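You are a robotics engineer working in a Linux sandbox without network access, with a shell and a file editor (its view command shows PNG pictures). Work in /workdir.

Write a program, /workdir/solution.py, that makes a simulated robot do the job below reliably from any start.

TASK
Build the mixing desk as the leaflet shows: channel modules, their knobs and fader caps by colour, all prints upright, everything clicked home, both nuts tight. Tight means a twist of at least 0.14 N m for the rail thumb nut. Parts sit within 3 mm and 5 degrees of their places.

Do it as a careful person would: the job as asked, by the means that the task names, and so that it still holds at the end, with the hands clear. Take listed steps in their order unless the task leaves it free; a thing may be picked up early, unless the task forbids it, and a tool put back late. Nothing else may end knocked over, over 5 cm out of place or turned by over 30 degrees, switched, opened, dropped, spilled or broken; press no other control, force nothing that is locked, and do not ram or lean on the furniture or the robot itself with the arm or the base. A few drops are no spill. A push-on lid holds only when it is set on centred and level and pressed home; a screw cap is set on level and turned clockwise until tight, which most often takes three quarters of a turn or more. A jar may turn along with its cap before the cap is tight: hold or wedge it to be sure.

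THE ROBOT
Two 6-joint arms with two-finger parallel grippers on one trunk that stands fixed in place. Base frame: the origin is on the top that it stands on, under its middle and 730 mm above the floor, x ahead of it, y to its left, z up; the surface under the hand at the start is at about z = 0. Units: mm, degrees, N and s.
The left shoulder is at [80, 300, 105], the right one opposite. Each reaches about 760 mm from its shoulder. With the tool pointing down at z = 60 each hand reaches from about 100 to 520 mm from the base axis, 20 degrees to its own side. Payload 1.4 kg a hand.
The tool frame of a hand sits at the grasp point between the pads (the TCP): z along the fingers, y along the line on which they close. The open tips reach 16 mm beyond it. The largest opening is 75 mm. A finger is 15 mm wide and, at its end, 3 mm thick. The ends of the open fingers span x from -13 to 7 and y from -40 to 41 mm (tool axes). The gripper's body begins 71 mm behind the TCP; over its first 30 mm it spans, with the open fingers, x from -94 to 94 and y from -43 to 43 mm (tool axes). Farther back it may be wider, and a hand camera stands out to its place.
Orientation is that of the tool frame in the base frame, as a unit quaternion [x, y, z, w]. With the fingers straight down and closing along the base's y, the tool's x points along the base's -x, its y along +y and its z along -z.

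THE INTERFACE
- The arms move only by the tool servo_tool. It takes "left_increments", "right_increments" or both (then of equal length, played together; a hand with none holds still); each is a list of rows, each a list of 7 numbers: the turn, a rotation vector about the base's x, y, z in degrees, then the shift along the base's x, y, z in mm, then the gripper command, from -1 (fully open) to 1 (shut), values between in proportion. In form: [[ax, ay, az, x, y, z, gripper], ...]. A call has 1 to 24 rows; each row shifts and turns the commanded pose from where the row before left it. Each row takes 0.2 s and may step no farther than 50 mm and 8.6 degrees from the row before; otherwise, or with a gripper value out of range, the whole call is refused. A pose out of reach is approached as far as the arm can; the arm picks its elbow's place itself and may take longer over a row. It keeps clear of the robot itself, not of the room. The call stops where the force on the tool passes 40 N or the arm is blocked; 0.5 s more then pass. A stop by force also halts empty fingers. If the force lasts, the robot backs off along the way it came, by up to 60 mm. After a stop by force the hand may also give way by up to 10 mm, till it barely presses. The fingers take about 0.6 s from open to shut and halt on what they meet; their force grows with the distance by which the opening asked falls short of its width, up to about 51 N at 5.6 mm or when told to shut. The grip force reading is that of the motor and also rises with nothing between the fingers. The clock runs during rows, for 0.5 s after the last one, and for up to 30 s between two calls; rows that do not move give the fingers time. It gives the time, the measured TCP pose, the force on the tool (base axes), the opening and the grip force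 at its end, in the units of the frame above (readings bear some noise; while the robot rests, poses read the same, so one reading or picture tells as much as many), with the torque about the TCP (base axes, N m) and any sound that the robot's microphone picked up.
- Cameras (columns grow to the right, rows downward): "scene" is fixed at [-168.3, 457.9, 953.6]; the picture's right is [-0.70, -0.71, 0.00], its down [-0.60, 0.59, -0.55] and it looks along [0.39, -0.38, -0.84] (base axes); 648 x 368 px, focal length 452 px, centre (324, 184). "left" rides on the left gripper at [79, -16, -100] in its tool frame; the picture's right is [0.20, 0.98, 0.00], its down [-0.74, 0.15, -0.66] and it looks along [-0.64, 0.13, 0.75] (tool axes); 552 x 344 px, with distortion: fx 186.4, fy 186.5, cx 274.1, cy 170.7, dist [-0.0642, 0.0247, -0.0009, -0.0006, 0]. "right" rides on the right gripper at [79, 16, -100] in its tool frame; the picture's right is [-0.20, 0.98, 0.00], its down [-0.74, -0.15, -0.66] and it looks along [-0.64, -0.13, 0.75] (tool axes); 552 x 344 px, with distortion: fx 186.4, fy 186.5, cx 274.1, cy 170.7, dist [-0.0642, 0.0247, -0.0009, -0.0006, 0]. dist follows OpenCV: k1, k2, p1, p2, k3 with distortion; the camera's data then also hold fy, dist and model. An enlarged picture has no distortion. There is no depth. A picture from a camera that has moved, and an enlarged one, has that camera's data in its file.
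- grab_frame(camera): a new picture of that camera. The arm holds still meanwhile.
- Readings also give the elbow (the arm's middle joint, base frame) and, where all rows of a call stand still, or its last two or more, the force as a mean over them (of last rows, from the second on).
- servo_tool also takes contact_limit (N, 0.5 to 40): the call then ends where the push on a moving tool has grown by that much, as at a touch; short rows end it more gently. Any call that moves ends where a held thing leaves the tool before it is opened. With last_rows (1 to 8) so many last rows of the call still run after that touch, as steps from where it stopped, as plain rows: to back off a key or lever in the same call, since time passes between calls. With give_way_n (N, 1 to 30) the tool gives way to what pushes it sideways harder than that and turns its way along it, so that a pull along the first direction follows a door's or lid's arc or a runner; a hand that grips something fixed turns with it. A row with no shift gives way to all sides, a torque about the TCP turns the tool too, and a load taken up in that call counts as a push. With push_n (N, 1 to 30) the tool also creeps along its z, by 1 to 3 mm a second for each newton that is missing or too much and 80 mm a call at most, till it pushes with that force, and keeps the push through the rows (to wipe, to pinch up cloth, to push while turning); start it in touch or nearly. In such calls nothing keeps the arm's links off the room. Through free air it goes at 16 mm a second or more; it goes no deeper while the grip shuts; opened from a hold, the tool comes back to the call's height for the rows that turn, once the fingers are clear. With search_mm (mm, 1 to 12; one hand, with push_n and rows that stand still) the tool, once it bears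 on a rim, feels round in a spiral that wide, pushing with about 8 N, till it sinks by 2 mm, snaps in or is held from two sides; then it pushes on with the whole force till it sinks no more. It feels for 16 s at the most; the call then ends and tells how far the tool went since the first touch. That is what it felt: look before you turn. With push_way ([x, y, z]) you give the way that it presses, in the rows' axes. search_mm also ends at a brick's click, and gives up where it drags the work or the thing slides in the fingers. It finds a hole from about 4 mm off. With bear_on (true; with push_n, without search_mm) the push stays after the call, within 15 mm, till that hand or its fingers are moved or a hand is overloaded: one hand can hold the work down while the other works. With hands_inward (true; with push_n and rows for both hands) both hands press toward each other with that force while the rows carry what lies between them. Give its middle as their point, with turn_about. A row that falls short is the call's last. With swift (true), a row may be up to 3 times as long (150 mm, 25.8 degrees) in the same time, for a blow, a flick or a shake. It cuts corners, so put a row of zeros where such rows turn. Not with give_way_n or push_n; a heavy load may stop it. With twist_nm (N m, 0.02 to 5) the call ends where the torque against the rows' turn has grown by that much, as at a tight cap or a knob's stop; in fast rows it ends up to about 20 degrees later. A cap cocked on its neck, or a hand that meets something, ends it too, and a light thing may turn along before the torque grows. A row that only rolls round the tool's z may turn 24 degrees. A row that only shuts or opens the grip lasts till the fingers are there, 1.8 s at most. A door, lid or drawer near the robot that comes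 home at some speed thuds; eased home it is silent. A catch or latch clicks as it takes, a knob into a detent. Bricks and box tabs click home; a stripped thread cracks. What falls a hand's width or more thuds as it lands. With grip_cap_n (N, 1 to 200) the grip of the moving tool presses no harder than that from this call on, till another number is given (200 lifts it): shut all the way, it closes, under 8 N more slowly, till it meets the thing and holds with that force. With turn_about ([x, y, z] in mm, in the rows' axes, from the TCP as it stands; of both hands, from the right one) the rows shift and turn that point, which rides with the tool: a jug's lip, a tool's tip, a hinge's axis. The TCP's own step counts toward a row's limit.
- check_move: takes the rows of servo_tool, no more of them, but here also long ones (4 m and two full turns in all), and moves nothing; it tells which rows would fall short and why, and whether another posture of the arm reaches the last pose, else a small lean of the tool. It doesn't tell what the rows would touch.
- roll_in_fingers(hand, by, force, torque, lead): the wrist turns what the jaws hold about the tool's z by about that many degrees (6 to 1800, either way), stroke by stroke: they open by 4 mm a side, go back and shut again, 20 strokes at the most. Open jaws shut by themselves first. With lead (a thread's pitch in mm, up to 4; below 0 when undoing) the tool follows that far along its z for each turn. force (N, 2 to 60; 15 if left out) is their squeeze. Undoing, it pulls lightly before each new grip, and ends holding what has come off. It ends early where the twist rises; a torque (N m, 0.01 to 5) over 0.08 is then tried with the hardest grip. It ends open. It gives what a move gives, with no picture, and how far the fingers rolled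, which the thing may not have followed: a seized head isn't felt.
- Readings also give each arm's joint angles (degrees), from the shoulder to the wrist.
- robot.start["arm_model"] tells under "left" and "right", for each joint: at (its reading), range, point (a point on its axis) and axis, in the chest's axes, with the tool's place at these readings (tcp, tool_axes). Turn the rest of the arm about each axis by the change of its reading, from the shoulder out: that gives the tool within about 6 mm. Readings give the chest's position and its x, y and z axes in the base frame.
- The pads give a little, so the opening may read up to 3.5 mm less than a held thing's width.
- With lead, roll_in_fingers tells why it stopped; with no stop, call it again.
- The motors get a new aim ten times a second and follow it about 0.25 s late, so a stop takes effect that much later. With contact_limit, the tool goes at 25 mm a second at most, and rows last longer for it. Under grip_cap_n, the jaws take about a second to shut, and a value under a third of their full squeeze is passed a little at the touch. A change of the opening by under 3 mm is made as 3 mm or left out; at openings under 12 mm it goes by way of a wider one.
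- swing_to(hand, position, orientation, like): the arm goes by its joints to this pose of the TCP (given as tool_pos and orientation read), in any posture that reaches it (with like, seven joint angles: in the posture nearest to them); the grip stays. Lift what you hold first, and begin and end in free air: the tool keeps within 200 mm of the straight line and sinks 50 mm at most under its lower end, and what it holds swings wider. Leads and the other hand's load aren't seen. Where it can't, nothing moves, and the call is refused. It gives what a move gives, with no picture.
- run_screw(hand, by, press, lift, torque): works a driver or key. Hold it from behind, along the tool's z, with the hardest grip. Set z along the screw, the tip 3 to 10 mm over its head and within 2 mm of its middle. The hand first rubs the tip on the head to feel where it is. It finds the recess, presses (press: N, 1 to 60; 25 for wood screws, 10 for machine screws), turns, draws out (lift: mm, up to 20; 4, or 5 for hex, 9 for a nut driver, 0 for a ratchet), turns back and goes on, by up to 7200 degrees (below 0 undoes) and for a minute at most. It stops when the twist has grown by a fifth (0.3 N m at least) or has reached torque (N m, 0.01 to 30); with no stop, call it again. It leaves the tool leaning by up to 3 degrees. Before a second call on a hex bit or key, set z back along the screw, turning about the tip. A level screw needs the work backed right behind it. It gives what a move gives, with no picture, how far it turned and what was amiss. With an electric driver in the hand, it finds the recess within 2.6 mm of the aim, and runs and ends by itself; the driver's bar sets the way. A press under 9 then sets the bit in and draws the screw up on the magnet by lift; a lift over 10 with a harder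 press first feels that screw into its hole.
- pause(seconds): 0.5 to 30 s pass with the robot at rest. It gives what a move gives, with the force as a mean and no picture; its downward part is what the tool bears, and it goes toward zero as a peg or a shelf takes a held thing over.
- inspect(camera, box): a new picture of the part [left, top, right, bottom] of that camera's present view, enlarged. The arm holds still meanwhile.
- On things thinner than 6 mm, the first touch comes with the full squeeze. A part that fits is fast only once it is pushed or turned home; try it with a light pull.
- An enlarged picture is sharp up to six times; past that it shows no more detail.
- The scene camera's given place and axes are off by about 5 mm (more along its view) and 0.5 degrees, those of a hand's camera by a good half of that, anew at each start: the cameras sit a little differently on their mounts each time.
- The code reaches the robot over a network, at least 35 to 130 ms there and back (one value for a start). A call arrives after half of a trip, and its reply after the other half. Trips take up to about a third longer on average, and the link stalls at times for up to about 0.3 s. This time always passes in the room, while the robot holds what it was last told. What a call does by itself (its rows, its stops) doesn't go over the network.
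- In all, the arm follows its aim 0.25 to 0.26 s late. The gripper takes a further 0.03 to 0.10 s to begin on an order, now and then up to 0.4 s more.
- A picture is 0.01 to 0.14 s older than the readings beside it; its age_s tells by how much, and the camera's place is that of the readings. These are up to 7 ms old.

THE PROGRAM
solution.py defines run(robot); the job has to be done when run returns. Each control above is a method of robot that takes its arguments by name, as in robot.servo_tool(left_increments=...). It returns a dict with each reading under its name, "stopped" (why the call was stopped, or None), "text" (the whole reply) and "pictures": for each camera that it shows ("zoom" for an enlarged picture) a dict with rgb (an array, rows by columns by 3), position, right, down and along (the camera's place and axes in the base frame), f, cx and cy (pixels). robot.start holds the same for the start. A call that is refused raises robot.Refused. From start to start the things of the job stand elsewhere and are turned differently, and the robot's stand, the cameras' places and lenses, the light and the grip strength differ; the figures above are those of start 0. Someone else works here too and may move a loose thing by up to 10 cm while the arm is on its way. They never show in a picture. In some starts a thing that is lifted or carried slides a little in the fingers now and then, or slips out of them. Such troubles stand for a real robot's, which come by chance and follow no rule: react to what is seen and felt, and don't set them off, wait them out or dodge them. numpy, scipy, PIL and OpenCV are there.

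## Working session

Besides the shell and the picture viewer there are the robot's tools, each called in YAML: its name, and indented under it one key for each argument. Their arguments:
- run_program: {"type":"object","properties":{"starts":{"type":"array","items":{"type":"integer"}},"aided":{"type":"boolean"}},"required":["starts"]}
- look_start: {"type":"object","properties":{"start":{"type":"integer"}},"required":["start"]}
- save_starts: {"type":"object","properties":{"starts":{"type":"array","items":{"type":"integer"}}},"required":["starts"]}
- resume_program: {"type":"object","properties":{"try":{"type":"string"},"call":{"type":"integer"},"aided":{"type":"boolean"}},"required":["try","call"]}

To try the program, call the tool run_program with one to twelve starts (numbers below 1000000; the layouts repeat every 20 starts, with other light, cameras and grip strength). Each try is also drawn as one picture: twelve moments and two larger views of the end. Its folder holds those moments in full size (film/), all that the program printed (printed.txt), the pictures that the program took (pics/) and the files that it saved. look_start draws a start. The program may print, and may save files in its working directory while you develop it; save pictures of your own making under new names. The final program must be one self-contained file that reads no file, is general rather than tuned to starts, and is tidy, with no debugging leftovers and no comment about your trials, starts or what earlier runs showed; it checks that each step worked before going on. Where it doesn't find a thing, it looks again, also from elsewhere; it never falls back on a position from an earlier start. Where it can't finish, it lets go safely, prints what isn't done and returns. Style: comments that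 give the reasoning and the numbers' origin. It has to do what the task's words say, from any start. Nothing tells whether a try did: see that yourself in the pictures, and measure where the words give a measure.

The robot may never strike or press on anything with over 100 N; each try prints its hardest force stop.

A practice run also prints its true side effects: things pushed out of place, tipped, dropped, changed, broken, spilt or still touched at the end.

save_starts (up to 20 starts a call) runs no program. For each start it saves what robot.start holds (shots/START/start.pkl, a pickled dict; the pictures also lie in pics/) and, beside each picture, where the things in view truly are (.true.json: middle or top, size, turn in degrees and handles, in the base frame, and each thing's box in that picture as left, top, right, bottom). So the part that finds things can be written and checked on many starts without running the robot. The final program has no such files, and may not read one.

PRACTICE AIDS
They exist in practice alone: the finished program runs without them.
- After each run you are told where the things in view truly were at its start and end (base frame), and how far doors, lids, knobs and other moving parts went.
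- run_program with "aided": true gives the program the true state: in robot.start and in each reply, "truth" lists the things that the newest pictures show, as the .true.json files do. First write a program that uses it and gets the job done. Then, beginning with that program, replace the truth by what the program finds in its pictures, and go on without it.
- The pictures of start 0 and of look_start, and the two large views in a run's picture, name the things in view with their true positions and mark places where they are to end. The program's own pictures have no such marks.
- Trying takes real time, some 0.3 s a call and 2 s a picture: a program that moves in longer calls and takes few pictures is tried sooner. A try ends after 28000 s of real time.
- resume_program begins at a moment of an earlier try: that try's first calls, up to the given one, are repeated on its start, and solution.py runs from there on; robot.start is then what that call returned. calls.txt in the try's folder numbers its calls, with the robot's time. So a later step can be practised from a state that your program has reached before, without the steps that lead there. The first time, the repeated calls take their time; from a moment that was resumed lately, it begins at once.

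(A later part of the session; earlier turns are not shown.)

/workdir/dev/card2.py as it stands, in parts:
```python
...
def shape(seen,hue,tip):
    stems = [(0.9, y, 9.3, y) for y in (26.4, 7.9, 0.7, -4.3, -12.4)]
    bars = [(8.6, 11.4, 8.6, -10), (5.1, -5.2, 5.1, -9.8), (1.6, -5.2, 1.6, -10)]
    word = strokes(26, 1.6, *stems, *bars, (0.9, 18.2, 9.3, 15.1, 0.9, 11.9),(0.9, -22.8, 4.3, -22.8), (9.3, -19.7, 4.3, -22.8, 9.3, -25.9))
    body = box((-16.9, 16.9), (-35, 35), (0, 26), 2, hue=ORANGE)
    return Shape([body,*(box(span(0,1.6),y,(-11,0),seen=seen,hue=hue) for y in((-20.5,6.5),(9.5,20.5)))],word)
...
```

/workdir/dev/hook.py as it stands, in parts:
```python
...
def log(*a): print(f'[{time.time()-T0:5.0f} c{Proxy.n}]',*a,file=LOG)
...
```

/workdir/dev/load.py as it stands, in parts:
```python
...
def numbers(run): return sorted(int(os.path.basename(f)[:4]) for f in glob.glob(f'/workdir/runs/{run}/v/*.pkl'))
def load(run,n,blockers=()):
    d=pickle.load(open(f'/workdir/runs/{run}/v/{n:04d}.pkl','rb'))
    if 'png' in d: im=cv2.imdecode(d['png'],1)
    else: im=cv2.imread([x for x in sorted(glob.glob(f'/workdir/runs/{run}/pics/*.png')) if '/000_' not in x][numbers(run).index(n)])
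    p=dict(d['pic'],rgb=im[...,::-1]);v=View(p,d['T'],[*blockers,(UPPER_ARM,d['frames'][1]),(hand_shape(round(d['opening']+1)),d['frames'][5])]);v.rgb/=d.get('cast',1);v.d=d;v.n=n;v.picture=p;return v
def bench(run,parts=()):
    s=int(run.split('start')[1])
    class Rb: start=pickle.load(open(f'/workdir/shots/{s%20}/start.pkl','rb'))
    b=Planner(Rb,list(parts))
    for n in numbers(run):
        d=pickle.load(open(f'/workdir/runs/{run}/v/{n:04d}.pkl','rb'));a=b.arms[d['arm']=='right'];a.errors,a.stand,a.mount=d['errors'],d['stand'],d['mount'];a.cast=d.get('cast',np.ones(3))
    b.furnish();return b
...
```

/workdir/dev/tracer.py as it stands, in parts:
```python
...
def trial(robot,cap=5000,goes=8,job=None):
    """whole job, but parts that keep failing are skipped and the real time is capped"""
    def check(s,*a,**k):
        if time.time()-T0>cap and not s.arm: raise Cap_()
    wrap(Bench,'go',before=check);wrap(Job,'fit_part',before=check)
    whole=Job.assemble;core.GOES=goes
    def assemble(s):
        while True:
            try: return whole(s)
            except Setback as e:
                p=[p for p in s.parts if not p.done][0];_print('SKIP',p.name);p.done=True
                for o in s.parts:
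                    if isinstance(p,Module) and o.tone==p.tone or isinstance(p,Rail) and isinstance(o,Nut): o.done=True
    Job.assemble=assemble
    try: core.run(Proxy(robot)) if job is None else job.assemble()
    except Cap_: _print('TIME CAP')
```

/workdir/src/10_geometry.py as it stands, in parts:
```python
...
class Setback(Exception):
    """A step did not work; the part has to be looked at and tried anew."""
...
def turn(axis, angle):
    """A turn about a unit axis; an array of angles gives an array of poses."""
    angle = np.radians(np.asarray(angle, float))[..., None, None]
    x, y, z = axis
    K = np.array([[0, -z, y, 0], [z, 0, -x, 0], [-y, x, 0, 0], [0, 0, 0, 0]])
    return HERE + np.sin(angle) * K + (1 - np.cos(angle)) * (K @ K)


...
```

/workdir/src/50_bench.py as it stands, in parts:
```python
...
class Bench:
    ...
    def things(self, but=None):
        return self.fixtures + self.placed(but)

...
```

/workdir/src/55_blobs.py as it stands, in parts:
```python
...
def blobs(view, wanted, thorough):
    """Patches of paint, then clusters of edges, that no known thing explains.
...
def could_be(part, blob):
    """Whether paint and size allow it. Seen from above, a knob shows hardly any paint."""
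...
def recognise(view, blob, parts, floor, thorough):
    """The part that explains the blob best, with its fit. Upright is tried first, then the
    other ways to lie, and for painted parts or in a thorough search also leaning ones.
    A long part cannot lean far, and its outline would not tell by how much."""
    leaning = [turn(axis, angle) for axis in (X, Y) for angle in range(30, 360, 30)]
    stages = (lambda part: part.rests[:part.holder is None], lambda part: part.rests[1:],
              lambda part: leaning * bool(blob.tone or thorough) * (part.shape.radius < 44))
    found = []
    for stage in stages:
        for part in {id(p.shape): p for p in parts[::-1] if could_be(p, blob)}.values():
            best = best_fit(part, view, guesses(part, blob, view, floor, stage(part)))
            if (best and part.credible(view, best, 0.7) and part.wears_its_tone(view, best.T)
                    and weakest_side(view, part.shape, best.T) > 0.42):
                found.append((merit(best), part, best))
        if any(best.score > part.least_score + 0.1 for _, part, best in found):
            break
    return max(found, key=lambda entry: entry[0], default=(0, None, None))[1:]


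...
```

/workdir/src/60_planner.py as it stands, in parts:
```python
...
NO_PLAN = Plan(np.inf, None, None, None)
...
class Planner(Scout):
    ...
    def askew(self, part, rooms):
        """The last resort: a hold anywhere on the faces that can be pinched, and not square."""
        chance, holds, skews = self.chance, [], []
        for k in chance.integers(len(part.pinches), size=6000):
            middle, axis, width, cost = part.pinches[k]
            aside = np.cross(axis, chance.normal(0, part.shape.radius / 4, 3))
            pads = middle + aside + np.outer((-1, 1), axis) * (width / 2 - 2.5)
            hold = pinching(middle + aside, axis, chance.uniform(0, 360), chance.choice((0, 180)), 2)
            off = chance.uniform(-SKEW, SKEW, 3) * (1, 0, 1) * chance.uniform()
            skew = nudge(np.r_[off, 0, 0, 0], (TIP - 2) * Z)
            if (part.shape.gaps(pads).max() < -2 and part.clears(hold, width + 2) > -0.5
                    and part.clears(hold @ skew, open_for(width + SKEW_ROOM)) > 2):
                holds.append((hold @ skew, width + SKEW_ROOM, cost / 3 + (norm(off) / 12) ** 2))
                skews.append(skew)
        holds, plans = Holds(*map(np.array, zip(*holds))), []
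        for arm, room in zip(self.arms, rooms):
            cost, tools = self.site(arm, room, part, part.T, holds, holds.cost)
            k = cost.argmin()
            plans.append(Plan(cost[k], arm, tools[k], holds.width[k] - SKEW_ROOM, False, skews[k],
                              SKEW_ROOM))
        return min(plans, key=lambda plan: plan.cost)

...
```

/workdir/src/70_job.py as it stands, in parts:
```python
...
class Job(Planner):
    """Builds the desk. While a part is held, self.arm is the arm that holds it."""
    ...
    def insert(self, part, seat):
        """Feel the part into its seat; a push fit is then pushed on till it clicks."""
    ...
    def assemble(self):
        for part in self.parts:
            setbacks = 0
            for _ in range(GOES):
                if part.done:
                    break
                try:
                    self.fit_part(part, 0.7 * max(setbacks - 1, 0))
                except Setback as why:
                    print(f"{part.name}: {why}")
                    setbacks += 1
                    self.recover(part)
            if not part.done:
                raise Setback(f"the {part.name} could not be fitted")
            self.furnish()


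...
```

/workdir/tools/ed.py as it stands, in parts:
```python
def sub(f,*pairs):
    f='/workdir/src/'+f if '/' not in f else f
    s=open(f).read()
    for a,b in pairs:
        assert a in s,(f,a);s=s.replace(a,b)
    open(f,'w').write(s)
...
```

```bash
cd /workdir; cat tools/ed.py | head -30; PYTHONPATH=tools python - <<'E'
from ed import *
sub('55_blobs.py',("""    leaning = [turn(axis, angle) for axis in (X, Y) for angle in range(30, 360, 30)]
    stages = (lambda part: part.rests[:part.holder is None], lambda part: part.rests[1:],
              lambda part: leaning * bool(blob.tone or thorough) * (part.shape.radius < 44))
""","""    leaning = [turn(axis, angle) for axis in (X, Y) for angle in range(30, 360, 30)
               if blob.tone or thorough]
    stages = (lambda part: part.rests[:part.holder is None], lambda part: part.rests[1:],
              lambda part: leaning if part.shape.radius < 44 else [])
"""))
sub('60_planner.py',("""        holds, plans = Holds(*map(np.array, zip(*holds))), []
""","""        if not holds:
            return NO_PLAN
        holds, plans = Holds(*map(np.array, zip(*holds))), []
"""))
E
diff -r bak_028 src | grep '^[<>]' | cut -c1-130 | head -150
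```

```text
def sub(f,*pairs):
    f='/workdir/src/'+f if '/' not in f else f
    s=open(f).read()
    for a,b in pairs:
        assert a in s,(f,a);s=s.replace(a,b)
    open(f,'w').write(s)
def between(f,a,b,new):
    f='/workdir/src/'+f if '/' not in f else f
    s=open(f).read();i=s.index(a);j=s.index(b,i+1) if b else len(s);open(f,'w').write(s[:i]+new+s[j:])
> # The models are true to about 0.2 mm, which is more than a pixel when zoomed in.
> ROUGH = 0.2
> 
> 
>     rough: how far they may stray from the model.
<     def __init__(self, lower, upper, hue=NO_HUE, soft=0.0, seen=1.0):
>     def __init__(self, lower, upper, hue=NO_HUE, soft=0.0, seen=1.0, rough=ROUGH):
<         self.hue, self.soft, self.seen = hue, soft, seen
>         self.hue, self.soft, self.seen, self.rough = hue, soft, seen, rough
< # A flat mark: its anticlockwise outline, the hue inside it less the hue
< # outside, and whether it is lighter (1) or darker (-1) than its ground.
< Mark = namedtuple("Mark", "outline hue light", defaults=(NO_HUE, 0))
> # A flat mark: its anticlockwise outline, the hue inside it less the hue outside,
> # whether it is lighter (1) or darker (-1) than its ground, and how well it shows.
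> Mark = namedtuple("Mark", "outline hue light seen", defaults=(NO_HUE, 0, 1))
<     def __init__(self, solids, marks=(), pitch=2.0, mirrors=False):
>     def __init__(self, solids, marks=(), pitch=2.0, mirrors=False, centre=None):
<                              s.soft, s.seen, index)
>                              s.soft, s.seen, s.rough, index)
<                              mark.light, 0, 1, -1)
>                              mark.light, 0, mark.seen, ROUGH, -1)
<          self.light, self.soft, self.seen, self.owner) = (np.array(c) for c in zip(*rows))
>          self.light, self.soft, self.seen, self.rough, self.owner) = map(np.array, zip(*rows))
<         self.centre = solids[0].centre
>         self.centre = solids[0].centre if centre is None else centre
< BATTERY_SLOT, METER_SLOT, AERIAL_SOCKET = (84.9, 31.1), (70.9, -104.0), (84.8, 118.7)
> BATTERY_SLOT, METER_SLOT, AERIAL_SOCKET = (84.9, 31.1), (70.9, -104.0), (85.0, 119.0)
< CARD_DEPTH, PLUG_DEPTH, SHAFT_HEIGHT, TANG_HEIGHT, RAIL_HEIGHT = 11.0, 15.0, 12.3, 10.2, 20.0
> CARD_DEPTH, PLUG_DEPTH, SHAFT_HEIGHT, TANG_HEIGHT, RAIL_HEIGHT = 11.0, 12.9, 12.3, 10.2, 20.0
< AERIAL_BLOCK, BLOCK_TOP, RACK_TOP = (24.5, -319.4), BOARD + 18, BOARD + 13
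> AERIAL_BLOCK, BLOCK_TOP, RACK_TOP = (24.5, -319.4), BOARD + 17, BOARD + 13
< def bore(radius, z, middle=(0, 0)):
> def bore(radius, z, middle=(0, 0), seen=1):
<     return Mark(circle(radius, z, middle)[::1 if z else -1], light=-1)
>     return Mark(circle(radius, z, middle)[::1 if z else -1], light=-1, seen=seen)
<     holes = [bore(3.9, z, (0, y)) for z in (0, RAIL_HEIGHT) for y in (-52, 52)]
>     holes = [bore(3.9, z, (0, y), seen=3) for z in (0, RAIL_HEIGHT) for y in (-52, 52)]
< def knob_shape(radii, height, disc, hue=NO_HUE, light=1):
> def knob_shape(radii, height, disc, hue=NO_HUE):
<     marks = [Mark(circle(disc, height), -hue, light), bore(3.1, 0)]
>     marks = [Mark(circle(disc, height), -hue, 1), bore(3.1, 0)]
> def master_shape():
>     """All mirror, with flutes 1 mm deep. The rim of its disc is lost in any glare."""
>     marks = [Mark(circle(13.6, 20), seen=0.15), bore(3.1, 0)]
>     return Shape([drum((17.2, 16), (0, 19.3), rough=0.5)], marks, mirrors=True)
> 
> 
<     return Shape([drum((6.5, 4.6), (13.5, 74.5)), drum((6.5, 6.5), (0, 13.5)),
<                   drum((3, 3), (-PLUG_DEPTH, 0), sides=12)])
>     """The black rod, its collar and the plug with its chamfer."""
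>     solids = [drum((6.4, 4.3), (16.3, 78.1)), drum((6.45, 6.45), (0, 16.3)),
>               drum((3.15, 3.15), (1.1 - PLUG_DEPTH, 0), sides=12),
>               drum((1.8, 3.15), (-PLUG_DEPTH, 1.1 - PLUG_DEPTH), sides=12)]
>     return Shape(solids, centre=33 * Z)
< Edges = namedtuple("Edges", "pixel across gain points hue light loose weight length")
> Edges = namedtuple("Edges", "pixel across gain points hue light loose weight length rough")
<             weight = np.where(mark, 3, np.interp(rise, (0.3, 0.7), (0.2, 1)))
>             weight = np.where(mark, weight, np.interp(rise, (0.3, 0.7), (0.2, 1)))
<                      shape.length[i])
>                      shape.length[i], shape.rough[i] * norm(gain))
<     met = nearest_edges(view, edges, 2 + round(0.2 * np.median(norm(edges.gain))))[1]
>     met = nearest_edges(view, edges, 2 + round(np.median(edges.rough)))[1]
<         # The models are true to about 0.15 mm, which is more than a pixel when zoomed in.
<         scale = np.maximum(1, 0.2 * norm(edges.gain))
>         scale = np.maximum(1, edges.rough)
> def pinching(middle, axis, angle, flip, depth):
>     """The tool's pose that shuts along an axis, its fingertips so far past a point."""
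>     sideways = at(middle) @ nudge(np.r_[swing(Y, axis), 0, 0, 0])
>     return sideways @ turn(Y, angle) @ turn(Z, flip) @ at(0, 0, depth - TIP)
> 
> 
>     def clears(self, hold, opening):
>         """The gap between the part and a hand that is open so far."""
>         hand = hand_balls(round(opening), 1)
>         return (self.shape.gaps(apply(hold, hand[:, :3])) - hand[:, 3] / 2).min()
> 
<         for middle, axis, width, cost in self.pinches:
<             hand = hand_balls(round(width + 2), 1)
<             sideways = at(middle) @ nudge(np.r_[swing(Y, axis), 0, 0, 0])
<             for flip, angle, (depth, toll) in itertools.product(
<                     (0,) if isinstance(self, Round) else (0, 180), range(0, 360, 10), self.depths):
<                 T = sideways @ turn(Y, angle) @ turn(Z, flip) @ at(0, 0, depth - TIP)
<                 if (self.shape.gaps(apply(T, hand[:, :3])) - hand[:, 3] / 2).min() > -0.5:
<                     holds.append((T, width, cost + toll))
<         return Holds(*(np.array(column) for column in zip(*holds)))
>         for (middle, axis, width, cost), flip, angle, (depth, toll) in itertools.product(
>                 self.pinches, (0,) if isinstance(self, Round) else (0, 180), range(0, 360, 10),
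>                 self.depths):
>             T = pinching(middle, axis, angle, flip, depth)
>             if self.clears(T, width + 2) > -0.5:
>                 holds.append((T, width, cost + toll))
>         return Holds(*map(np.array, zip(*holds)))
<     pinches = [((0, 0, z), Y, 13.8 - z / 16, z / 60) for z in (25, 45, 60)]
>     pinches = [((0, 0, z), Y, 13.9 - z / 15, z / 60) for z in (27, 47, 62)]
>     def wears_its_tone(self, view, T):
>         # Its face is not black, but tells enough by its print.
>         return angle_between(T[:3, 2], view.eye - place(T)) < 70 or super().wears_its_tone(view, T)
> 
<     master = Knob("master knob", knob_shape((17.2, 16), 20, 13.6, light=0), at(MASTER_SHAFT, KNOB_GAP))
<     # It is all mirror: its flanks take on the grey of the board.
<     master.least_score = 0.5
<             Meter("meter", meter_shape(), at(METER_SLOT, 0), "black"), master,
>             Meter("meter", meter_shape(), at(METER_SLOT, 0), "black"),
>             Knob("master knob", master_shape(), at(MASTER_SHAFT, KNOB_GAP)),
<     other ways to lie, and for painted parts or in a thorough search also leaning ones."""
<     leaning = [turn(axis, angle) for axis in (X, Y) for angle in range(30, 360, 30)]
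>     other ways to lie, and for painted parts or in a thorough search also leaning ones.
>     A long part cannot lean far, and its outline would not tell by how much."""
>     leaning = [turn(axis, angle) for axis in (X, Y) for angle in range(30, 360, 30)
>                if blob.tone or thorough]
<               lambda part: leaning * bool(blob.tone or thorough) * (not part.long))
>               lambda part: leaning if part.shape.radius < 44 else [])
< Plan = namedtuple("Plan", "cost arm tool width direct", defaults=(False,))
> # Shutting fingers turn a part square to them from this far off (degrees); to come in so
> # far askew they open by that much more (mm).
> SKEW, SKEW_ROOM = 25, 7
> 
> # direct: whether it leads straight to the seat. skew: by how much the tool is off square.
> Plan = namedtuple("Plan", "cost arm tool width direct skew room", defaults=(False, HERE, 0))
>     def askew(self, part, rooms):
>         """The last resort: a hold anywhere on the faces that can be pinched, and not square."""
>         chance, holds, skews = self.chance, [], []
>         for k in chance.integers(len(part.pinches), size=6000):
>             middle, axis, width, cost = part.pinches[k]
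>             aside = np.cross(axis, chance.normal(0, part.shape.radius / 4, 3))
>             pads = middle + aside + np.outer((-1, 1), axis) * (width / 2 - 2.5)
>             hold = pinching(middle + aside, axis, chance.uniform(0, 360), chance.choice((0, 180)), 2)
>             off = chance.uniform(-SKEW, SKEW, 3) * (1, 0, 1) * chance.uniform()
>             skew = nudge(np.r_[off, 0, 0, 0], (TIP - 2) * Z)
>             if (part.shape.gaps(pads).max() < -2 and part.clears(hold, width + 2) > -0.5
>                     and part.clears(hold @ skew, open_for(width + SKEW_ROOM)) > 2):
>                 holds.append((hold @ skew, width + SKEW_ROOM, cost / 3 + (norm(off) / 12) ** 2))
>                 skews.append(skew)
>         if not holds:
>             return NO_PLAN
>         holds, plans = Holds(*map(np.array, zip(*holds))), []
>         for arm, room in zip(self.arms, rooms):
>             cost, tools = self.site(arm, room, part, part.T, holds, holds.cost)
>             k = cost.argmin()
>             plans.append(Plan(cost[k], arm, tools[k], holds.width[k] - SKEW_ROOM, False, skews[k],
>                               SKEW_ROOM))
>         return min(plans, key=lambda plan: plan.cost)
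> 
>         if not np.isfinite(best.cost):
>             best = self.askew(part, rooms)
<             (_, arm, tool, width, direct), before = self.choose(part, whim), part.T
<             arm.span = open_for(width)
>             plan, before = self.choose(part, whim), part.T
>             arm, tool = plan.arm, plan.tool
>             arm.span = open_for(plan.width + plan.room)
```

```bash
cd /workdir; PYTHONPATH=tools python - <<'E'
from ed import *
sub('70_job.py',("""                except Setback as why:
                    print(f"{part.name}: {why}")
""","""                # A ValueError comes of a fit with too few edges to go by.
                except (Setback, ValueError) as why:
                    print(f"{part.name}: {why}")
"""))
sub('/workdir/dev/tracer.py',("""    whole=Job.assemble;core.GOES=goes
""","""    whole=Job.assemble;core.GOES=goes
    fp=Job.fit_part
    def guarded(s,*a):
        try: return fp(s,*a)
        except Setback: raise
        except Exception as e:
            import traceback;log('BUG',traceback.format_exc());raise Setback('BUG '+repr(e))
    Job.fit_part=guarded
"""))
E
cat > /tmp/sm.py <<'E'
import sys;sys.path.insert(0,'/workdir/dev')
from load import *
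run='029_start100'
b=bench(run,kit())
ns=numbers(run);print(ns)
for n in ns[-6:]:
    v=load(run,n,b.things())
    if v.focal[0]>200: continue
    for th in (False,True):
        B=blobs(v,b.in_reach,th)
        for bl in B[:4]:
            p,f=recognise(v,bl,[p for p in b.parts if could_be(p,bl)],b.floor,th)
            print(n,th,bl.tone,p and p.name,f and round(f.score,2))
    break
E
OMP_NUM_THREADS=1 python /tmp/sm.py; OMP_NUM_THREADS=1 timeout 400 python dev/dry.py 0 2>&1 | tail -25
```

```text
[4, 8, 11, 13, 16, 18, 20, 23, 25, 29, 32, 34, 36, 38, 40, 42, 44, 46, 47]
46 False yellow None None
46 False green green knob 0.63
46 False blue blue knob 0.72
46 False None None None
46 True yellow None None
46 True yellow None None
46 True green None None
46 True green green knob 0.63
023_start0 26s
  yellow knob: R9.1/30 PUT 16 L0.0/0 S0 
  green knob: R7.9/47 S40 
  battery: R13.3/27 PUT 33 L2.3/38 S20 v292
  meter: R0.2/10 S10 v202
  aerial: R6.3/40 S40 v12
```

run_program:
  starts: [120,121,122,125,127,130,132,134,135,136,137,139]

```text
start 120: the program ran to its end; ended at 1814 s after 1353 calls; force stops 0; side effects: none; picture: runs/030_start120/film.png
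truly, at the start (base frame, mm): module clamp rail middle [138.0, -37.0, 10.0], turned -60.0 degrees; red channel module middle [429.0, 346.0, 34.0], turned -90.0 degrees; red channel knob middle [289.0, -183.0, 19.0], turned 35.0 degrees; red fader cap middle [242.0, 269.0, 18.0], turned -93.0 degrees; green channel module middle [429.0, 407.0, 34.0], turned -90.0 degrees; yellow channel module middle [429.0, 224.0, 34.0], turned -90.0 degrees; green fader cap middle [275.0, 325.0, 18.0], turned 24.0 degrees; yellow fader cap middle [293.0, 407.0, 18.0], turned -95.0 degrees; blue channel module middle [429.0, 285.0, 34.0], turned -90.0 degrees; blue channel knob middle [234.0, -235.0, 19.0], turned 102.0 degrees; blue fader cap middle [317.0, 365.0, 18.0], turned 115.0 degrees; yellow channel knob middle [244.0, -344.0, 9.0], turned -7.0 degrees; rail thumb nut middle [408.0, -210.0, 18.0], turned 174.0 degrees; rail thumb nut middle [433.0, -258.0, 18.0], turned -13.0 degrees; level meter module middle [483.0, -183.0, 29.0], turned -90.0 degrees; plug-in battery pack middle [464.0, -342.0, 24.0], turned 83.0 degrees
truly, at the end (base frame, mm): module clamp rail middle [416.0, 60.0, 66.0], turned -90.0 degrees; red channel module middle [354.0, 137.0, 59.0], turned -90.0 degrees; red channel knob middle [377.0, 137.0, 78.0], turned 105.0 degrees; red fader cap middle [315.0, 137.0, 77.0], turned 89.0 degrees; green channel module middle [354.0, 33.0, 59.0], turned -90.0 degrees; yellow channel module middle [354.0, 85.0, 59.0], turned -90.0 degrees; green channel knob middle [377.0, 33.0, 78.0], turned 43.0 degrees; green fader cap middle [315.0, 33.0, 77.0], turned -90.0 degrees; yellow fader cap middle [315.0, 85.0, 77.0], turned -89.0 degrees; blue channel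 module middle [354.0, -19.0, 59.0], turned -90.0 degrees; blue channel knob middle [377.0, -19.0, 78.0], turned 147.0 degrees; blue fader cap middle [315.0, -19.0, 77.0], turned 90.0 degrees; yellow channel knob middle [377.0, 85.0, 78.0], turned -60.0 degrees; rail thumb nut middle [416.0, 111.0, 83.0], turned -46.0 degrees; rail thumb nut middle [416.0, 7.0, 83.0], turned -47.0 degrees; level meter module middle [450.0, -80.0, 54.0], turned -90.0 degrees
yellow knob: it does not go in
green knob: the right arm cannot reach
green knob: the right arm cannot reach
aerial: it is not to be seen between the fingers
aerial: stopped in row 2 (left hand): the arm was blocked; the commanded pose is now the measured one
The desk is built.

start 121: the program ran to its end; ended at 1537 s after 1109 calls; force stops 0; side effects: none; picture: runs/030_start121/film.png
truly, at the start (base frame, mm): module clamp rail middle [145.0, -44.0, 10.0], turned -80.0 degrees; red channel module middle [429.0, 246.0, 34.0], turned -90.0 degrees; red channel knob middle [228.0, -273.0, 19.0], turned 116.0 degrees; red fader cap middle [199.0, 68.0, 14.0], turned -101.0 degrees; green channel module middle [429.0, 307.0, 34.0], turned -90.0 degrees; yellow channel module middle [429.0, 124.0, 34.0], turned -90.0 degrees; green channel knob middle [239.0, -225.0, 19.0], turned 147.0 degrees; green fader cap middle [198.0, 205.0, 14.0], turned 124.0 degrees; yellow fader cap middle [237.0, 294.0, 18.0], turned 124.0 degrees; blue channel module middle [429.0, 185.0, 34.0], turned -90.0 degrees; blue fader cap middle [254.0, 230.0, 18.0], turned 15.0 degrees; rail thumb nut middle [403.0, -275.0, 18.0], turned -90.0 degrees; rail thumb nut middle [403.0, -335.0, 18.0], turned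 -90.0 degrees; level meter module middle [521.0, -320.0, 27.0], turned 66.0 degrees; plug-in battery pack middle [212.0, -416.0, 29.0], turned 112.0 degrees; stub aerial middle [403.0, -395.0, 59.0], turned -90.0 degrees
truly, at the end (base frame, mm): module clamp rail middle [415.0, -40.0, 66.0], turned -90.0 degrees; red channel module middle [353.0, 37.0, 59.0], turned -90.0 degrees; red channel knob middle [376.0, 37.0, 78.0], turned -36.0 degrees; red fader cap middle [314.0, 37.0, 77.0], turned 90.0 degrees; green channel module middle [354.0, -67.0, 59.0], turned -90.0 degrees; yellow channel module middle [354.0, -15.0, 59.0], turned -90.0 degrees; green channel knob middle [377.0, -67.0, 78.0], turned -67.0 degrees; green fader cap middle [315.0, -67.0, 77.0], turned -89.0 degrees; yellow fader cap middle [316.0, -15.0, 77.0], turned 90.0 degrees; blue channel module middle [354.0, -119.0, 59.0], turned -90.0 degrees; blue channel knob middle [377.0, -119.0, 78.0], turned -7.0 degrees; blue fader cap middle [315.0, -119.0, 77.0], turned -90.0 degrees; yellow channel knob middle [378.0, -15.0, 78.0], turned -3.0 degrees; rail thumb nut middle [416.0, -93.0, 83.0], turned 43.0 degrees; rail thumb nut middle [416.0, 11.0, 83.0], turned 163.0 degrees; level meter module middle [449.0, -180.0, 54.0], turned -90.0 degrees
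aerial: it does not go in
The desk is built.

start 122: the program ran to its end; ended at 1827 s after 1356 calls; force stops 3, the hardest at 42 N; side effects: none; picture: runs/030_start122/film.png
truly, at the start (base frame, mm): module clamp rail middle [139.0, -117.0, 10.0], turned 104.0 degrees; red channel module middle [429.0, 246.0, 34.0], turned -90.0 degrees; red channel knob middle [195.0, -301.0, 9.0], turned 89.0 degrees; red fader cap middle [231.0, 37.0, 18.0], turned 164.0 degrees; green channel module middle [429.0, 307.0, 34.0], turned -90.0 degrees; yellow channel module middle [429.0, 124.0, 34.0], turned -90.0 degrees; green fader cap middle [187.0, 160.0, 8.0], turned -177.0 degrees; yellow fader cap middle [267.0, 354.0, 8.0], turned 171.0 degrees; blue channel module middle [429.0, 185.0, 34.0], turned -90.0 degrees; blue channel knob middle [273.0, -360.0, 19.0], turned -90.0 degrees; blue fader cap middle [248.0, 208.0, 18.0], turned 47.0 degrees; yellow channel knob middle [222.0, -402.0, 19.0], turned 175.0 degrees; rail thumb nut middle [403.0, -275.0, 18.0], turned -90.0 degrees; rail thumb nut middle [430.0, -328.0, 18.0], turned 130.0 degrees; level meter module middle [483.0, -283.0, 29.0], turned -90.0 degrees; plug-in battery pack middle [380.0, -340.0, 29.0], turned 89.0 degrees
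truly, at the end (base frame, mm): module clamp rail middle [415.0, -40.0, 66.0], turned 90.0 degrees; red channel module middle [354.0, 37.0, 59.0], turned -90.0 degrees; red channel knob middle [377.0, 37.0, 78.0], turned -18.0 degrees; red fader cap middle [315.0, 37.0, 77.0], turned -90.0 degrees; green channel module middle [354.0, -67.0, 59.0], turned -90.0 degrees; yellow channel module middle [355.0, -15.0, 59.0], turned -90.0 degrees; green fader cap middle [315.0, -67.0, 77.0], turned 91.0 degrees; yellow fader cap middle [316.0, -15.0, 77.0], turned 89.0 degrees; blue channel module middle [355.0, -119.0, 59.0], turned -90.0 degrees; blue fader cap middle [316.0, -119.0, 77.0], turned -90.0 degrees; yellow channel knob middle [378.0, -15.0, 78.0], turned 38.0 degrees; rail thumb nut middle [416.0, 11.0, 83.0], turned 16.0 degrees; level meter module middle [450.0, -180.0, 55.0], turned -90.0 degrees; plug-in battery pack middle [464.0, -45.0, 56.0], turned -90.0 degrees; stub aerial middle [464.0, 43.0, 81.0], turned -27.0 degrees; headphone level knob middle [383.0, -183.0, 58.0], turned 107.0 degrees
red knob: stopped in row 2 (right hand): the force on the tool passed its limit at 41 N (the readings are from
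red knob: stopped in row 2 (right hand): the force on the tool passed its limit at 42 N (the readings are from
blue fader cap: it is no longer where it was
master knob: it is no longer where it was
aerial: it does not go in
aerial: stopped in row 2 (right hand): the arm was blocked; the commanded pose is now the measured one
The desk is built.

start 125: the program ran to its end; ended at 1356 s after 904 calls; force stops 0; side effects: none; picture: runs/030_start125/film.png
truly, at the start (base frame, mm): module clamp rail middle [169.0, 7.0, 16.0], turned 58.0 degrees; red channel module middle [429.0, 346.0, 34.0], turned -90.0 degrees; red channel knob middle [266.0, -191.0, 19.0], turned -59.0 degrees; red fader cap middle [210.0, 202.0, 18.0], turned 55.0 degrees; green channel module middle [429.0, 407.0, 34.0], turned -90.0 degrees; yellow channel module middle [429.0, 224.0, 34.0], turned -90.0 degrees; green channel knob middle [196.0, -113.0, 9.0], turned 46.0 degrees; green fader cap middle [215.0, 300.0, 18.0], turned -166.0 degrees; yellow fader cap middle [199.0, 419.0, 14.0], turned -127.0 degrees; blue channel module middle [429.0, 285.0, 34.0], turned -90.0 degrees; blue channel knob middle [295.0, -260.0, 19.0], turned 99.0 degrees; yellow channel knob middle [295.0, -303.0, 19.0], turned 83.0 degrees; rail thumb nut middle [416.0, -157.0, 18.0], turned -133.0 degrees; rail thumb nut middle [383.0, -250.0, 18.0], turned 156.0 degrees; level meter module middle [483.0, -183.0, 29.0], turned -90.0 degrees; plug-in battery pack middle [538.0, -280.0, 27.0], turned 67.0 degrees
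truly, at the end (base frame, mm): module clamp rail middle [415.0, 60.0, 66.0], turned 90.0 degrees; red channel module middle [353.0, 137.0, 59.0], turned -90.0 degrees; red channel knob middle [377.0, 137.0, 78.0], turned -176.0 degrees; red fader cap middle [315.0, 137.0, 77.0], turned -90.0 degrees; green channel module middle [353.0, 33.0, 59.0], turned -90.0 degrees; yellow channel module middle [354.0, 85.0, 59.0], turned -90.0 degrees; green channel knob middle [377.0, 33.0, 78.0], turned -60.0 degrees; green fader cap middle [315.0, 33.0, 77.0], turned -90.0 degrees; yellow fader cap middle [315.0, 85.0, 77.0], turned 89.0 degrees; blue channel module middle [353.0, -19.0, 59.0], turned -90.0 degrees; blue channel knob middle [377.0, -19.0, 78.0], turned 124.0 degrees; blue fader cap middle [315.0, -19.0, 77.0], turned 91.0 degrees; yellow channel knob middle [377.0, 85.0, 78.0], turned 16.0 degrees; rail thumb nut middle [416.0, 111.0, 83.0], turned -12.0 degrees; rail thumb nut middle [416.0, 7.0, 83.0], turned 53.0 degrees; level meter module middle [450.0, -80.0, 54.0], turned -90.0 degrees
The desk is built.

start 127: the program ran to its end; ended at 1511 s after 1032 calls; force stops 0; side effects: none; picture: runs/030_start127/film.png
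truly, at the start (base frame, mm): module clamp rail middle [129.0, 89.0, 17.0], turned -122.0 degrees; red channel module middle [379.0, 396.0, 34.0], turned -90.0 degrees; red channel knob middle [161.0, -160.0, 19.0], turned 45.0 degrees; red fader cap middle [148.0, 211.0, 14.0], turned -75.0 degrees; green channel module middle [379.0, 457.0, 34.0], turned -90.0 degrees; yellow channel module middle [379.0, 274.0, 34.0], turned -90.0 degrees; green channel knob middle [142.0, -71.0, 9.0], turned -89.0 degrees; yellow fader cap middle [244.0, 488.0, 14.0], turned -26.0 degrees; blue channel module middle [379.0, 335.0, 34.0], turned -90.0 degrees; blue channel knob middle [215.0, -178.0, 19.0], turned -142.0 degrees; blue fader cap middle [213.0, 404.0, 18.0], turned 34.0 degrees; yellow channel knob middle [165.0, -257.0, 19.0], turned -20.0 degrees; rail thumb nut middle [395.0, -122.0, 18.0], turned 128.0 degrees; rail thumb nut middle [388.0, -164.0, 18.0], turned 160.0 degrees; level meter module middle [477.0, -148.0, 25.0], turned 173.0 degrees; plug-in battery pack middle [500.0, -264.0, 29.0], turned -127.0 degrees
truly, at the end (base frame, mm): module clamp rail middle [366.0, 110.0, 66.0], turned -90.0 degrees; red channel module middle [304.0, 187.0, 59.0], turned -90.0 degrees; red channel knob middle [327.0, 187.0, 78.0], turned -91.0 degrees; red fader cap middle [265.0, 187.0, 77.0], turned -90.0 degrees; green channel module middle [304.0, 83.0, 59.0], turned -90.0 degrees; yellow channel module middle [304.0, 135.0, 59.0], turned -90.0 degrees; green channel knob middle [327.0, 83.0, 78.0], turned 104.0 degrees; green fader cap middle [265.0, 83.0, 77.0], turned 91.0 degrees; yellow fader cap middle [265.0, 135.0, 77.0], turned -91.0 degrees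; blue channel module middle [304.0, 31.0, 59.0], turned -90.0 degrees; blue channel knob middle [327.0, 31.0, 78.0], turned 98.0 degrees; blue fader cap middle [265.0, 31.0, 77.0], turned -90.0 degrees; yellow channel knob middle [327.0, 135.0, 78.0], turned -123.0 degrees; rail thumb nut middle [366.0, 57.0, 83.0], turned -165.0 degrees; rail thumb nut middle [366.0, 161.0, 83.0], turned -80.0 degrees; level meter module middle [400.0, -30.0, 54.0], turned -90.0 degrees
right nut: it is no longer where it was
yellow knob: it is not between the fingers as it should be
yellow knob: it is not between the fingers as it should be
red fader cap: the left arm cannot reach
The desk is built.

start 130: the program ran to its end; ended at 1417 s after 952 calls; force stops 0; side effects: none; picture: runs/030_start130/film.png
truly, at the start (base frame, mm): module clamp rail middle [152.0, -71.0, 10.0], turned -93.0 degrees; red channel module middle [429.0, 146.0, 34.0], turned -90.0 degrees; red channel knob middle [216.0, -436.0, 19.0], turned -135.0 degrees; red fader cap middle [261.0, 17.0, 18.0], turned 21.0 degrees; green channel module middle [416.0, 225.0, 32.0], turned -66.0 degrees; yellow channel module middle [429.0, 24.0, 34.0], turned -90.0 degrees; green channel knob middle [210.0, -388.0, 19.0], turned -79.0 degrees; green fader cap middle [227.0, 56.0, 18.0], turned -5.0 degrees; yellow fader cap middle [246.0, 198.0, 18.0], turned -165.0 degrees; blue channel module middle [429.0, 85.0, 34.0], turned -90.0 degrees; blue channel knob middle [273.0, -460.0, 19.0], turned -90.0 degrees; blue fader cap middle [200.0, 135.0, 15.0], turned -114.0 degrees; yellow channel knob middle [217.0, -520.0, 19.0], turned 133.0 degrees; rail thumb nut middle [400.0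, -364.0, 18.0], turned -2.0 degrees; rail thumb nut middle [402.0, -422.0, 18.0], turned 32.0 degrees; level meter module middle [471.0, -384.0, 29.0], turned 52.0 degrees
truly, at the end (base frame, mm): module clamp rail middle [416.0, -140.0, 66.0], turned 90.0 degrees; red channel module middle [354.0, -63.0, 59.0], turned -90.0 degrees; red channel knob middle [377.0, -63.0, 78.0], turned 123.0 degrees; red fader cap middle [315.0, -63.0, 77.0], turned -89.0 degrees; green channel module middle [355.0, -167.0, 59.0], turned -90.0 degrees; yellow channel module middle [355.0, -115.0, 59.0], turned -90.0 degrees; green channel knob middle [378.0, -167.0, 78.0], turned -170.0 degrees; green fader cap middle [316.0, -167.0, 77.0], turned -89.0 degrees; yellow fader cap middle [316.0, -115.0, 77.0], turned 89.0 degrees; blue channel module middle [354.0, -219.0, 59.0], turned -90.0 degrees; blue channel knob middle [377.0, -219.0, 78.0], turned -40.0 degrees; blue fader cap middle [315.0, -219.0, 77.0], turned 90.0 degrees; yellow channel knob middle [378.0, -115.0, 78.0], turned -106.0 degrees; rail thumb nut middle [416.0, -89.0, 83.0], turned 175.0 degrees; rail thumb nut middle [416.0, -193.0, 83.0], turned -120.0 degrees; level meter module middle [449.0, -280.0, 54.0], turned -90.0 degrees
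The desk is built.

start 132: the program ran to its end; ended at 1262 s after 803 calls; force stops 0; side effects: none; picture: runs/030_start132/film.png
truly, at the start (base frame, mm): module clamp rail middle [140.0, 55.0, 18.0], turned 117.0 degrees; red channel module middle [379.0, 396.0, 34.0], turned -90.0 degrees; red channel knob middle [249.0, -179.0, 19.0], turned 60.0 degrees; red fader cap middle [193.0, 209.0, 18.0], turned 174.0 degrees; green channel module middle [379.0, 457.0, 34.0], turned -90.0 degrees; yellow channel module middle [379.0, 274.0, 34.0], turned -90.0 degrees; green channel knob middle [182.0, -82.0, 19.0], turned 80.0 degrees; green fader cap middle [200.0, 357.0, 18.0], turned -102.0 degrees; yellow fader cap middle [145.0, 473.0, 8.0], turned 29.0 degrees; blue channel module middle [379.0, 335.0, 34.0], turned -90.0 degrees; blue channel knob middle [180.0, -220.0, 19.0], turned -1.0 degrees; blue fader cap middle [175.0, 404.0, 18.0], turned 6.0 degrees; yellow channel knob middle [226.0, -293.0, 9.0], turned 161.0 degrees; rail thumb nut middle [389.0, -109.0, 18.0], turned 86.0 degrees; rail thumb nut middle [407.0, -192.0, 18.0], turned 155.0 degrees; level meter module middle [433.0, -133.0, 29.0], turned -90.0 degrees
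truly, at the end (base frame, mm): module clamp rail middle [365.0, 110.0, 66.0], turned 90.0 degrees; red channel module middle [304.0, 187.0, 59.0], turned -90.0 degrees; red channel knob middle [327.0, 187.0, 78.0], turned 64.0 degrees; red fader cap middle [265.0, 187.0, 77.0], turned 89.0 degrees; green channel module middle [304.0, 83.0, 59.0], turned -90.0 degrees; yellow channel module middle [305.0, 135.0, 59.0], turned -90.0 degrees; green channel knob middle [327.0, 83.0, 78.0], turned -42.0 degrees; green fader cap middle [265.0, 83.0, 77.0], turned 90.0 degrees; yellow fader cap middle [266.0, 135.0, 77.0], turned 89.0 degrees; blue channel module middle [304.0, 31.0, 59.0], turned -90.0 degrees; blue channel knob middle [327.0, 31.0, 78.0], turned -177.0 degrees; blue fader cap middle [265.0, 31.0, 77.0], turned -90.0 degrees; yellow channel knob middle [328.0, 135.0, 78.0], turned 56.0 degrees; rail thumb nut middle [366.0, 161.0, 83.0], turned -104.0 degrees; rail thumb nut middle [366.0, 57.0, 83.0], turned 120.0 degrees; level meter module middle [400.0, -30.0, 54.0], turned -90.0 degrees
The desk is built.

start 134: the program ran to its end; ended at 1371 s after 1009 calls; force stops 0; side effects: none; picture: runs/030_start134/film.png
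truly, at the start (base frame, mm): module clamp rail middle [174.0, -44.0, 10.0], turned 87.0 degrees; red channel module middle [429.0, 46.0, 34.0], turned -90.0 degrees; red channel knob middle [273.0, -513.0, 19.0], turned -90.0 degrees; red fader cap middle [304.0, -66.0, 18.0], turned 179.0 degrees; green channel module middle [429.0, 107.0, 34.0], turned -90.0 degrees; yellow channel module middle [429.0, -76.0, 34.0], turned -90.0 degrees; green channel knob middle [234.0, -486.0, 19.0], turned 59.0 degrees; green fader cap middle [270.0, -12.0, 18.0], turned 157.0 degrees; yellow fader cap middle [317.0, 84.0, 18.0], turned 176.0 degrees; blue channel module middle [429.0, -15.0, 34.0], turned -90.0 degrees; blue channel knob middle [221.0, -532.0, 19.0], turned -149.0 degrees; blue fader cap middle [253.0, 68.0, 18.0], turned 45.0 degrees; rail thumb nut middle [431.0, -453.0, 18.0], turned -161.0 degrees; rail thumb nut middle [403.0, -535.0, 18.0], turned -90.0 degrees; level meter module middle [557.0, -508.0, 27.0], turned -5.0 degrees; plug-in battery pack middle [518.0, -614.0, 29.0], turned 73.0 degrees
truly, at the end (base frame, mm): module clamp rail middle [416.0, -241.0, 66.0], turned 90.0 degrees; red channel module middle [354.0, -163.0, 59.0], turned -90.0 degrees; red channel knob middle [377.0, -163.0, 78.0], turned 72.0 degrees; red fader cap middle [315.0, -163.0, 77.0], turned 90.0 degrees; green channel module middle [354.0, -267.0, 59.0], turned -90.0 degrees; yellow channel module middle [354.0, -215.0, 59.0], turned -90.0 degrees; green channel knob middle [377.0, -267.0, 78.0], turned 121.0 degrees; green fader cap middle [315.0, -267.0, 77.0], turned 90.0 degrees; yellow fader cap middle [315.0, -215.0, 77.0], turned 90.0 degrees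; blue channel module middle [354.0, -319.0, 59.0], turned -90.0 degrees; blue channel knob middle [377.0, -319.0, 78.0], turned -103.0 degrees; blue fader cap middle [315.0, -319.0, 77.0], turned -90.0 degrees; yellow channel knob middle [377.0, -215.0, 78.0], turned 85.0 degrees; rail thumb nut middle [416.0, -189.0, 83.0], turned 57.0 degrees; rail thumb nut middle [416.0, -293.0, 83.0], turned 137.0 degrees; level meter module middle [450.0, -380.0, 54.0], turned -90.0 degrees
left nut: stopped in row 4 (right hand): the held thing left the tool; the commanded pose is now the measured 
left nut: it is not between the fingers as it should be
The desk is built.

start 135: the program ran to its end; ended at 1510 s after 1020 calls; force stops 0; side effects: none; picture: runs/030_start135/film.png
truly, at the start (base frame, mm): module clamp rail middle [194.0, -40.0, 17.0], turned -105.0 degrees; red channel module middle [429.0, 246.0, 34.0], turned -90.0 degrees; red channel knob middle [237.0, -290.0, 19.0], turned 31.0 degrees; red fader cap middle [224.0, 85.0, 18.0], turned 64.0 degrees; green channel module middle [429.0, 307.0, 34.0], turned -90.0 degrees; yellow channel module middle [429.0, 124.0, 34.0], turned -90.0 degrees; green channel knob middle [273.0, -266.0, 19.0], turned -90.0 degrees; green fader cap middle [277.0, 185.0, 18.0], turned -152.0 degrees; yellow fader cap middle [262.0, 283.0, 18.0], turned -94.0 degrees; blue channel module middle [429.0, 185.0, 34.0], turned -90.0 degrees; blue channel knob middle [282.0, -354.0, 19.0], turned -88.0 degrees; blue fader cap middle [225.0, 232.0, 18.0], turned -4.0 degrees; yellow channel knob middle [283.0, -439.0, 9.0], turned 40.0 degrees; rail thumb nut middle [384.0, -294.0, 18.0], turned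 -144.0 degrees; rail thumb nut middle [428.0, -327.0, 18.0], turned 129.0 degrees; level meter module middle [483.0, -283.0, 29.0], turned -90.0 degrees
truly, at the end (base frame, mm): module clamp rail middle [417.0, -40.0, 66.0], turned -90.0 degrees; red channel module middle [354.0, 37.0, 59.0], turned -90.0 degrees; red channel knob middle [377.0, 37.0, 78.0], turned 67.0 degrees; red fader cap middle [315.0, 37.0, 77.0], turned -90.0 degrees; green channel module middle [354.0, -67.0, 59.0], turned -90.0 degrees; yellow channel module middle [355.0, -15.0, 59.0], turned -90.0 degrees; green channel knob middle [377.0, -67.0, 78.0], turned 153.0 degrees; green fader cap middle [315.0, -67.0, 77.0], turned 90.0 degrees; yellow fader cap middle [316.0, -15.0, 77.0], turned -90.0 degrees; blue channel module middle [354.0, -119.0, 59.0], turned -90.0 degrees; blue channel knob middle [377.0, -119.0, 78.0], turned 163.0 degrees; blue fader cap middle [315.0, -119.0, 77.0], turned 90.0 degrees; yellow channel knob middle [378.0, -15.0, 78.0], turned 60.0 degrees; rail thumb nut middle [416.0, 11.0, 83.0], turned 72.0 degrees; rail thumb nut middle [416.0, -93.0, 83.0], turned -116.0 degrees; level meter module middle [450.0, -180.0, 54.0], turned -90.0 degrees
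The desk is built.

start 136: the program ran to its end; ended at 1588 s after 1127 calls; force stops 1, the hardest at 40 N; side effects: none; picture: runs/030_start136/film.png
truly, at the start (base frame, mm): module clamp rail middle [180.0, -123.0, 17.0], turned -131.0 degrees; red channel module middle [429.0, 246.0, 34.0], turned -90.0 degrees; red channel knob middle [195.0, -328.0, 9.0], turned -86.0 degrees; red fader cap middle [224.0, 116.0, 18.0], turned -49.0 degrees; green channel module middle [429.0, 307.0, 34.0], turned -90.0 degrees; yellow channel module middle [429.0, 124.0, 34.0], turned -90.0 degrees; green channel knob middle [199.0, -266.0, 9.0], turned 20.0 degrees; green fader cap middle [199.0, 229.0, 14.0], turned -55.0 degrees; yellow fader cap middle [295.0, 287.0, 18.0], turned 4.0 degrees; blue channel module middle [429.0, 185.0, 34.0], turned -90.0 degrees; blue channel knob middle [273.0, -360.0, 19.0], turned -90.0 degrees; blue fader cap middle [293.0, 246.0, 18.0], turned -100.0 degrees; rail thumb nut middle [370.0, -254.0, 18.0], turned 0.0 degrees; rail thumb nut middle [411.0, -359.0, 18.0], turned -135.0 degrees; level meter module middle [448.0, -282.0, 25.0], turned -135.0 degrees; plug-in battery pack middle [563.0, -466.0, 17.0], turned 43.0 degrees
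truly, at the end (base frame, mm): module clamp rail middle [416.0, -40.0, 66.0], turned -90.0 degrees; red channel module middle [354.0, 37.0, 59.0], turned -90.0 degrees; red channel knob middle [377.0, 37.0, 78.0], turned 73.0 degrees; red fader cap middle [315.0, 37.0, 77.0], turned 91.0 degrees; green channel module middle [354.0, -67.0, 59.0], turned -90.0 degrees; yellow channel module middle [353.0, -15.0, 59.0], turned -90.0 degrees; green channel knob middle [377.0, -67.0, 78.0], turned -170.0 degrees; green fader cap middle [315.0, -67.0, 77.0], turned 90.0 degrees; yellow fader cap middle [315.0, -15.0, 77.0], turned 90.0 degrees; blue channel module middle [354.0, -119.0, 59.0], turned -90.0 degrees; blue channel knob middle [377.0, -119.0, 78.0], turned -31.0 degrees; blue fader cap middle [315.0, -119.0, 77.0], turned 90.0 degrees; yellow channel knob middle [377.0, -15.0, 78.0], turned 20.0 degrees; rail thumb nut middle [416.0, -93.0, 83.0], turned 44.0 degrees; rail thumb nut middle [416.0, 11.0, 83.0], turned 139.0 degrees; level meter module middle [450.0, -180.0, 54.0], turned -90.0 degrees
red knob: it is not between the fingers as it should be
red knob: the left arm cannot reach
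red knob: the left arm cannot reach
yellow knob: it is no longer where it was
master knob: it is no longer where it was
aerial: stopped in row 3 (right hand): the force on the tool passed its limit at 40 N (the readings are from a
The desk is built.

start 137: the program ran to its end; ended at 1784 s after 1187 calls; force stops 1, the hardest at 43 N; side effects: none; picture: runs/030_start137/film.png
truly, at the start (base frame, mm): module clamp rail middle [132.0, 22.0, 16.0], turned 73.0 degrees; red channel module middle [379.0, 396.0, 34.0], turned -90.0 degrees; red channel knob middle [179.0, -184.0, 19.0], turned 78.0 degrees; green channel module middle [379.0, 457.0, 34.0], turned -90.0 degrees; yellow channel module middle [379.0, 274.0, 34.0], turned -90.0 degrees; green channel knob middle [210.0, -136.0, 19.0], turned 8.0 degrees; green fader cap middle [217.0, 329.0, 18.0], turned 131.0 degrees; blue channel module middle [379.0, 335.0, 34.0], turned -90.0 degrees; blue channel knob middle [223.0, -210.0, 19.0], turned -90.0 degrees; yellow channel knob middle [245.0, -294.0, 9.0], turned -76.0 degrees; rail thumb nut middle [374.0, -144.0, 18.0], turned -105.0 degrees; rail thumb nut middle [343.0, -203.0, 18.0], turned 41.0 degrees; level meter module middle [433.0, -133.0, 29.0], turned -90.0 degrees; plug-in battery pack middle [515.0, -272.0, 29.0], turned 31.0 degrees; stub aerial middle [353.0, -245.0, 59.0], turned -90.0 degrees; headphone level knob middle [292.0, -168.0, 19.0], turned 132.0 degrees
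truly, at the end (base frame, mm): module clamp rail middle [365.0, 110.0, 66.0], turned 90.0 degrees; red channel module middle [303.0, 187.0, 59.0], turned -90.0 degrees; red channel knob middle [327.0, 187.0, 78.0], turned 11.0 degrees; red fader cap middle [265.0, 187.0, 77.0], turned 90.0 degrees; green channel module middle [304.0, 83.0, 59.0], turned -90.0 degrees; yellow channel module middle [304.0, 135.0, 59.0], turned -90.0 degrees; green channel knob middle [327.0, 83.0, 78.0], turned -107.0 degrees; green fader cap middle [265.0, 83.0, 77.0], turned 90.0 degrees; yellow fader cap middle [265.0, 135.0, 77.0], turned -90.0 degrees; blue channel module middle [304.0, 31.0, 59.0], turned -90.0 degrees; blue channel knob middle [327.0, 31.0, 78.0], turned -174.0 degrees; blue fader cap middle [265.0, 31.0, 77.0], turned 90.0 degrees; yellow channel knob middle [327.0, 135.0, 78.0], turned -178.0 degrees; rail thumb nut middle [366.0, 161.0, 83.0], turned 76.0 degrees; rail thumb nut middle [366.0, 57.0, 83.0], turned -71.0 degrees; level meter module middle [401.0, -30.0, 55.0], turned -90.0 degrees
red fader cap: it is no longer where it was
red fader cap: it is no longer where it was
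red fader cap: it is no longer where it was
red fader cap: it is no longer where it was
red fader cap: stopped in row 2 (left hand): the force on the tool passed its limit at 43 N (the readings are 
red fader cap: it is not to be seen between the fingers
phones knob: it does not go in
The desk is built.

start 139: the program ran to its end; ended at 1694 s after 1206 calls; force stops 0; side effects: none; picture: runs/030_start139/film.png
truly, at the start (base frame, mm): module clamp rail middle [113.0, -58.0, 10.0], turned 86.0 degrees; red channel module middle [379.0, 246.0, 34.0], turned -90.0 degrees; red channel knob middle [186.0, -309.0, 19.0], turned 67.0 degrees; red fader cap middle [243.0, 124.0, 18.0], turned -82.0 degrees; green channel module middle [379.0, 307.0, 34.0], turned -90.0 degrees; yellow channel module middle [379.0, 124.0, 34.0], turned -90.0 degrees; green fader cap middle [142.0, 166.0, 8.0], turned 30.0 degrees; yellow fader cap middle [223.0, 355.0, 8.0], turned -86.0 degrees; blue channel module middle [379.0, 185.0, 34.0], turned -90.0 degrees; blue channel knob middle [145.0, -349.0, 9.0], turned -77.0 degrees; blue fader cap middle [147.0, 262.0, 13.0], turned 120.0 degrees; yellow channel knob middle [253.0, -428.0, 19.0], turned -62.0 degrees; rail thumb nut middle [353.0, -275.0, 18.0], turned -90.0 degrees; rail thumb nut middle [379.0, -312.0, 18.0], turned 178.0 degrees; level meter module middle [433.0, -283.0, 29.0], turned -90.0 degrees; plug-in battery pack middle [474.0, -413.0, 26.0], turned -58.0 degrees
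truly, at the end (base frame, mm): module clamp rail middle [367.0, -41.0, 66.0], turned 90.0 degrees; red channel module middle [304.0, 37.0, 59.0], turned -90.0 degrees; red channel knob middle [327.0, 37.0, 78.0], turned -26.0 degrees; red fader cap middle [265.0, 37.0, 77.0], turned -90.0 degrees; green channel module middle [304.0, -67.0, 59.0], turned -90.0 degrees; yellow channel module middle [304.0, -15.0, 59.0], turned -90.0 degrees; green channel knob middle [327.0, -67.0, 78.0], turned -139.0 degrees; green fader cap middle [265.0, -67.0, 77.0], turned -91.0 degrees; yellow fader cap middle [265.0, -15.0, 77.0], turned 91.0 degrees; blue channel module middle [304.0, -119.0, 59.0], turned -90.0 degrees; blue channel knob middle [327.0, -119.0, 78.0], turned 112.0 degrees; blue fader cap middle [265.0, -119.0, 77.0], turned 89.0 degrees; yellow channel knob middle [327.0, -15.0, 78.0], turned 17.0 degrees; rail thumb nut middle [366.0, 11.0, 83.0], turned -73.0 degrees; rail thumb nut middle [366.0, -93.0, 83.0], turned 58.0 degrees; level meter module middle [401.0, -180.0, 54.0], turned -90.0 degrees
green fader cap: it is not to be seen between the fingers
The desk is built.
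```

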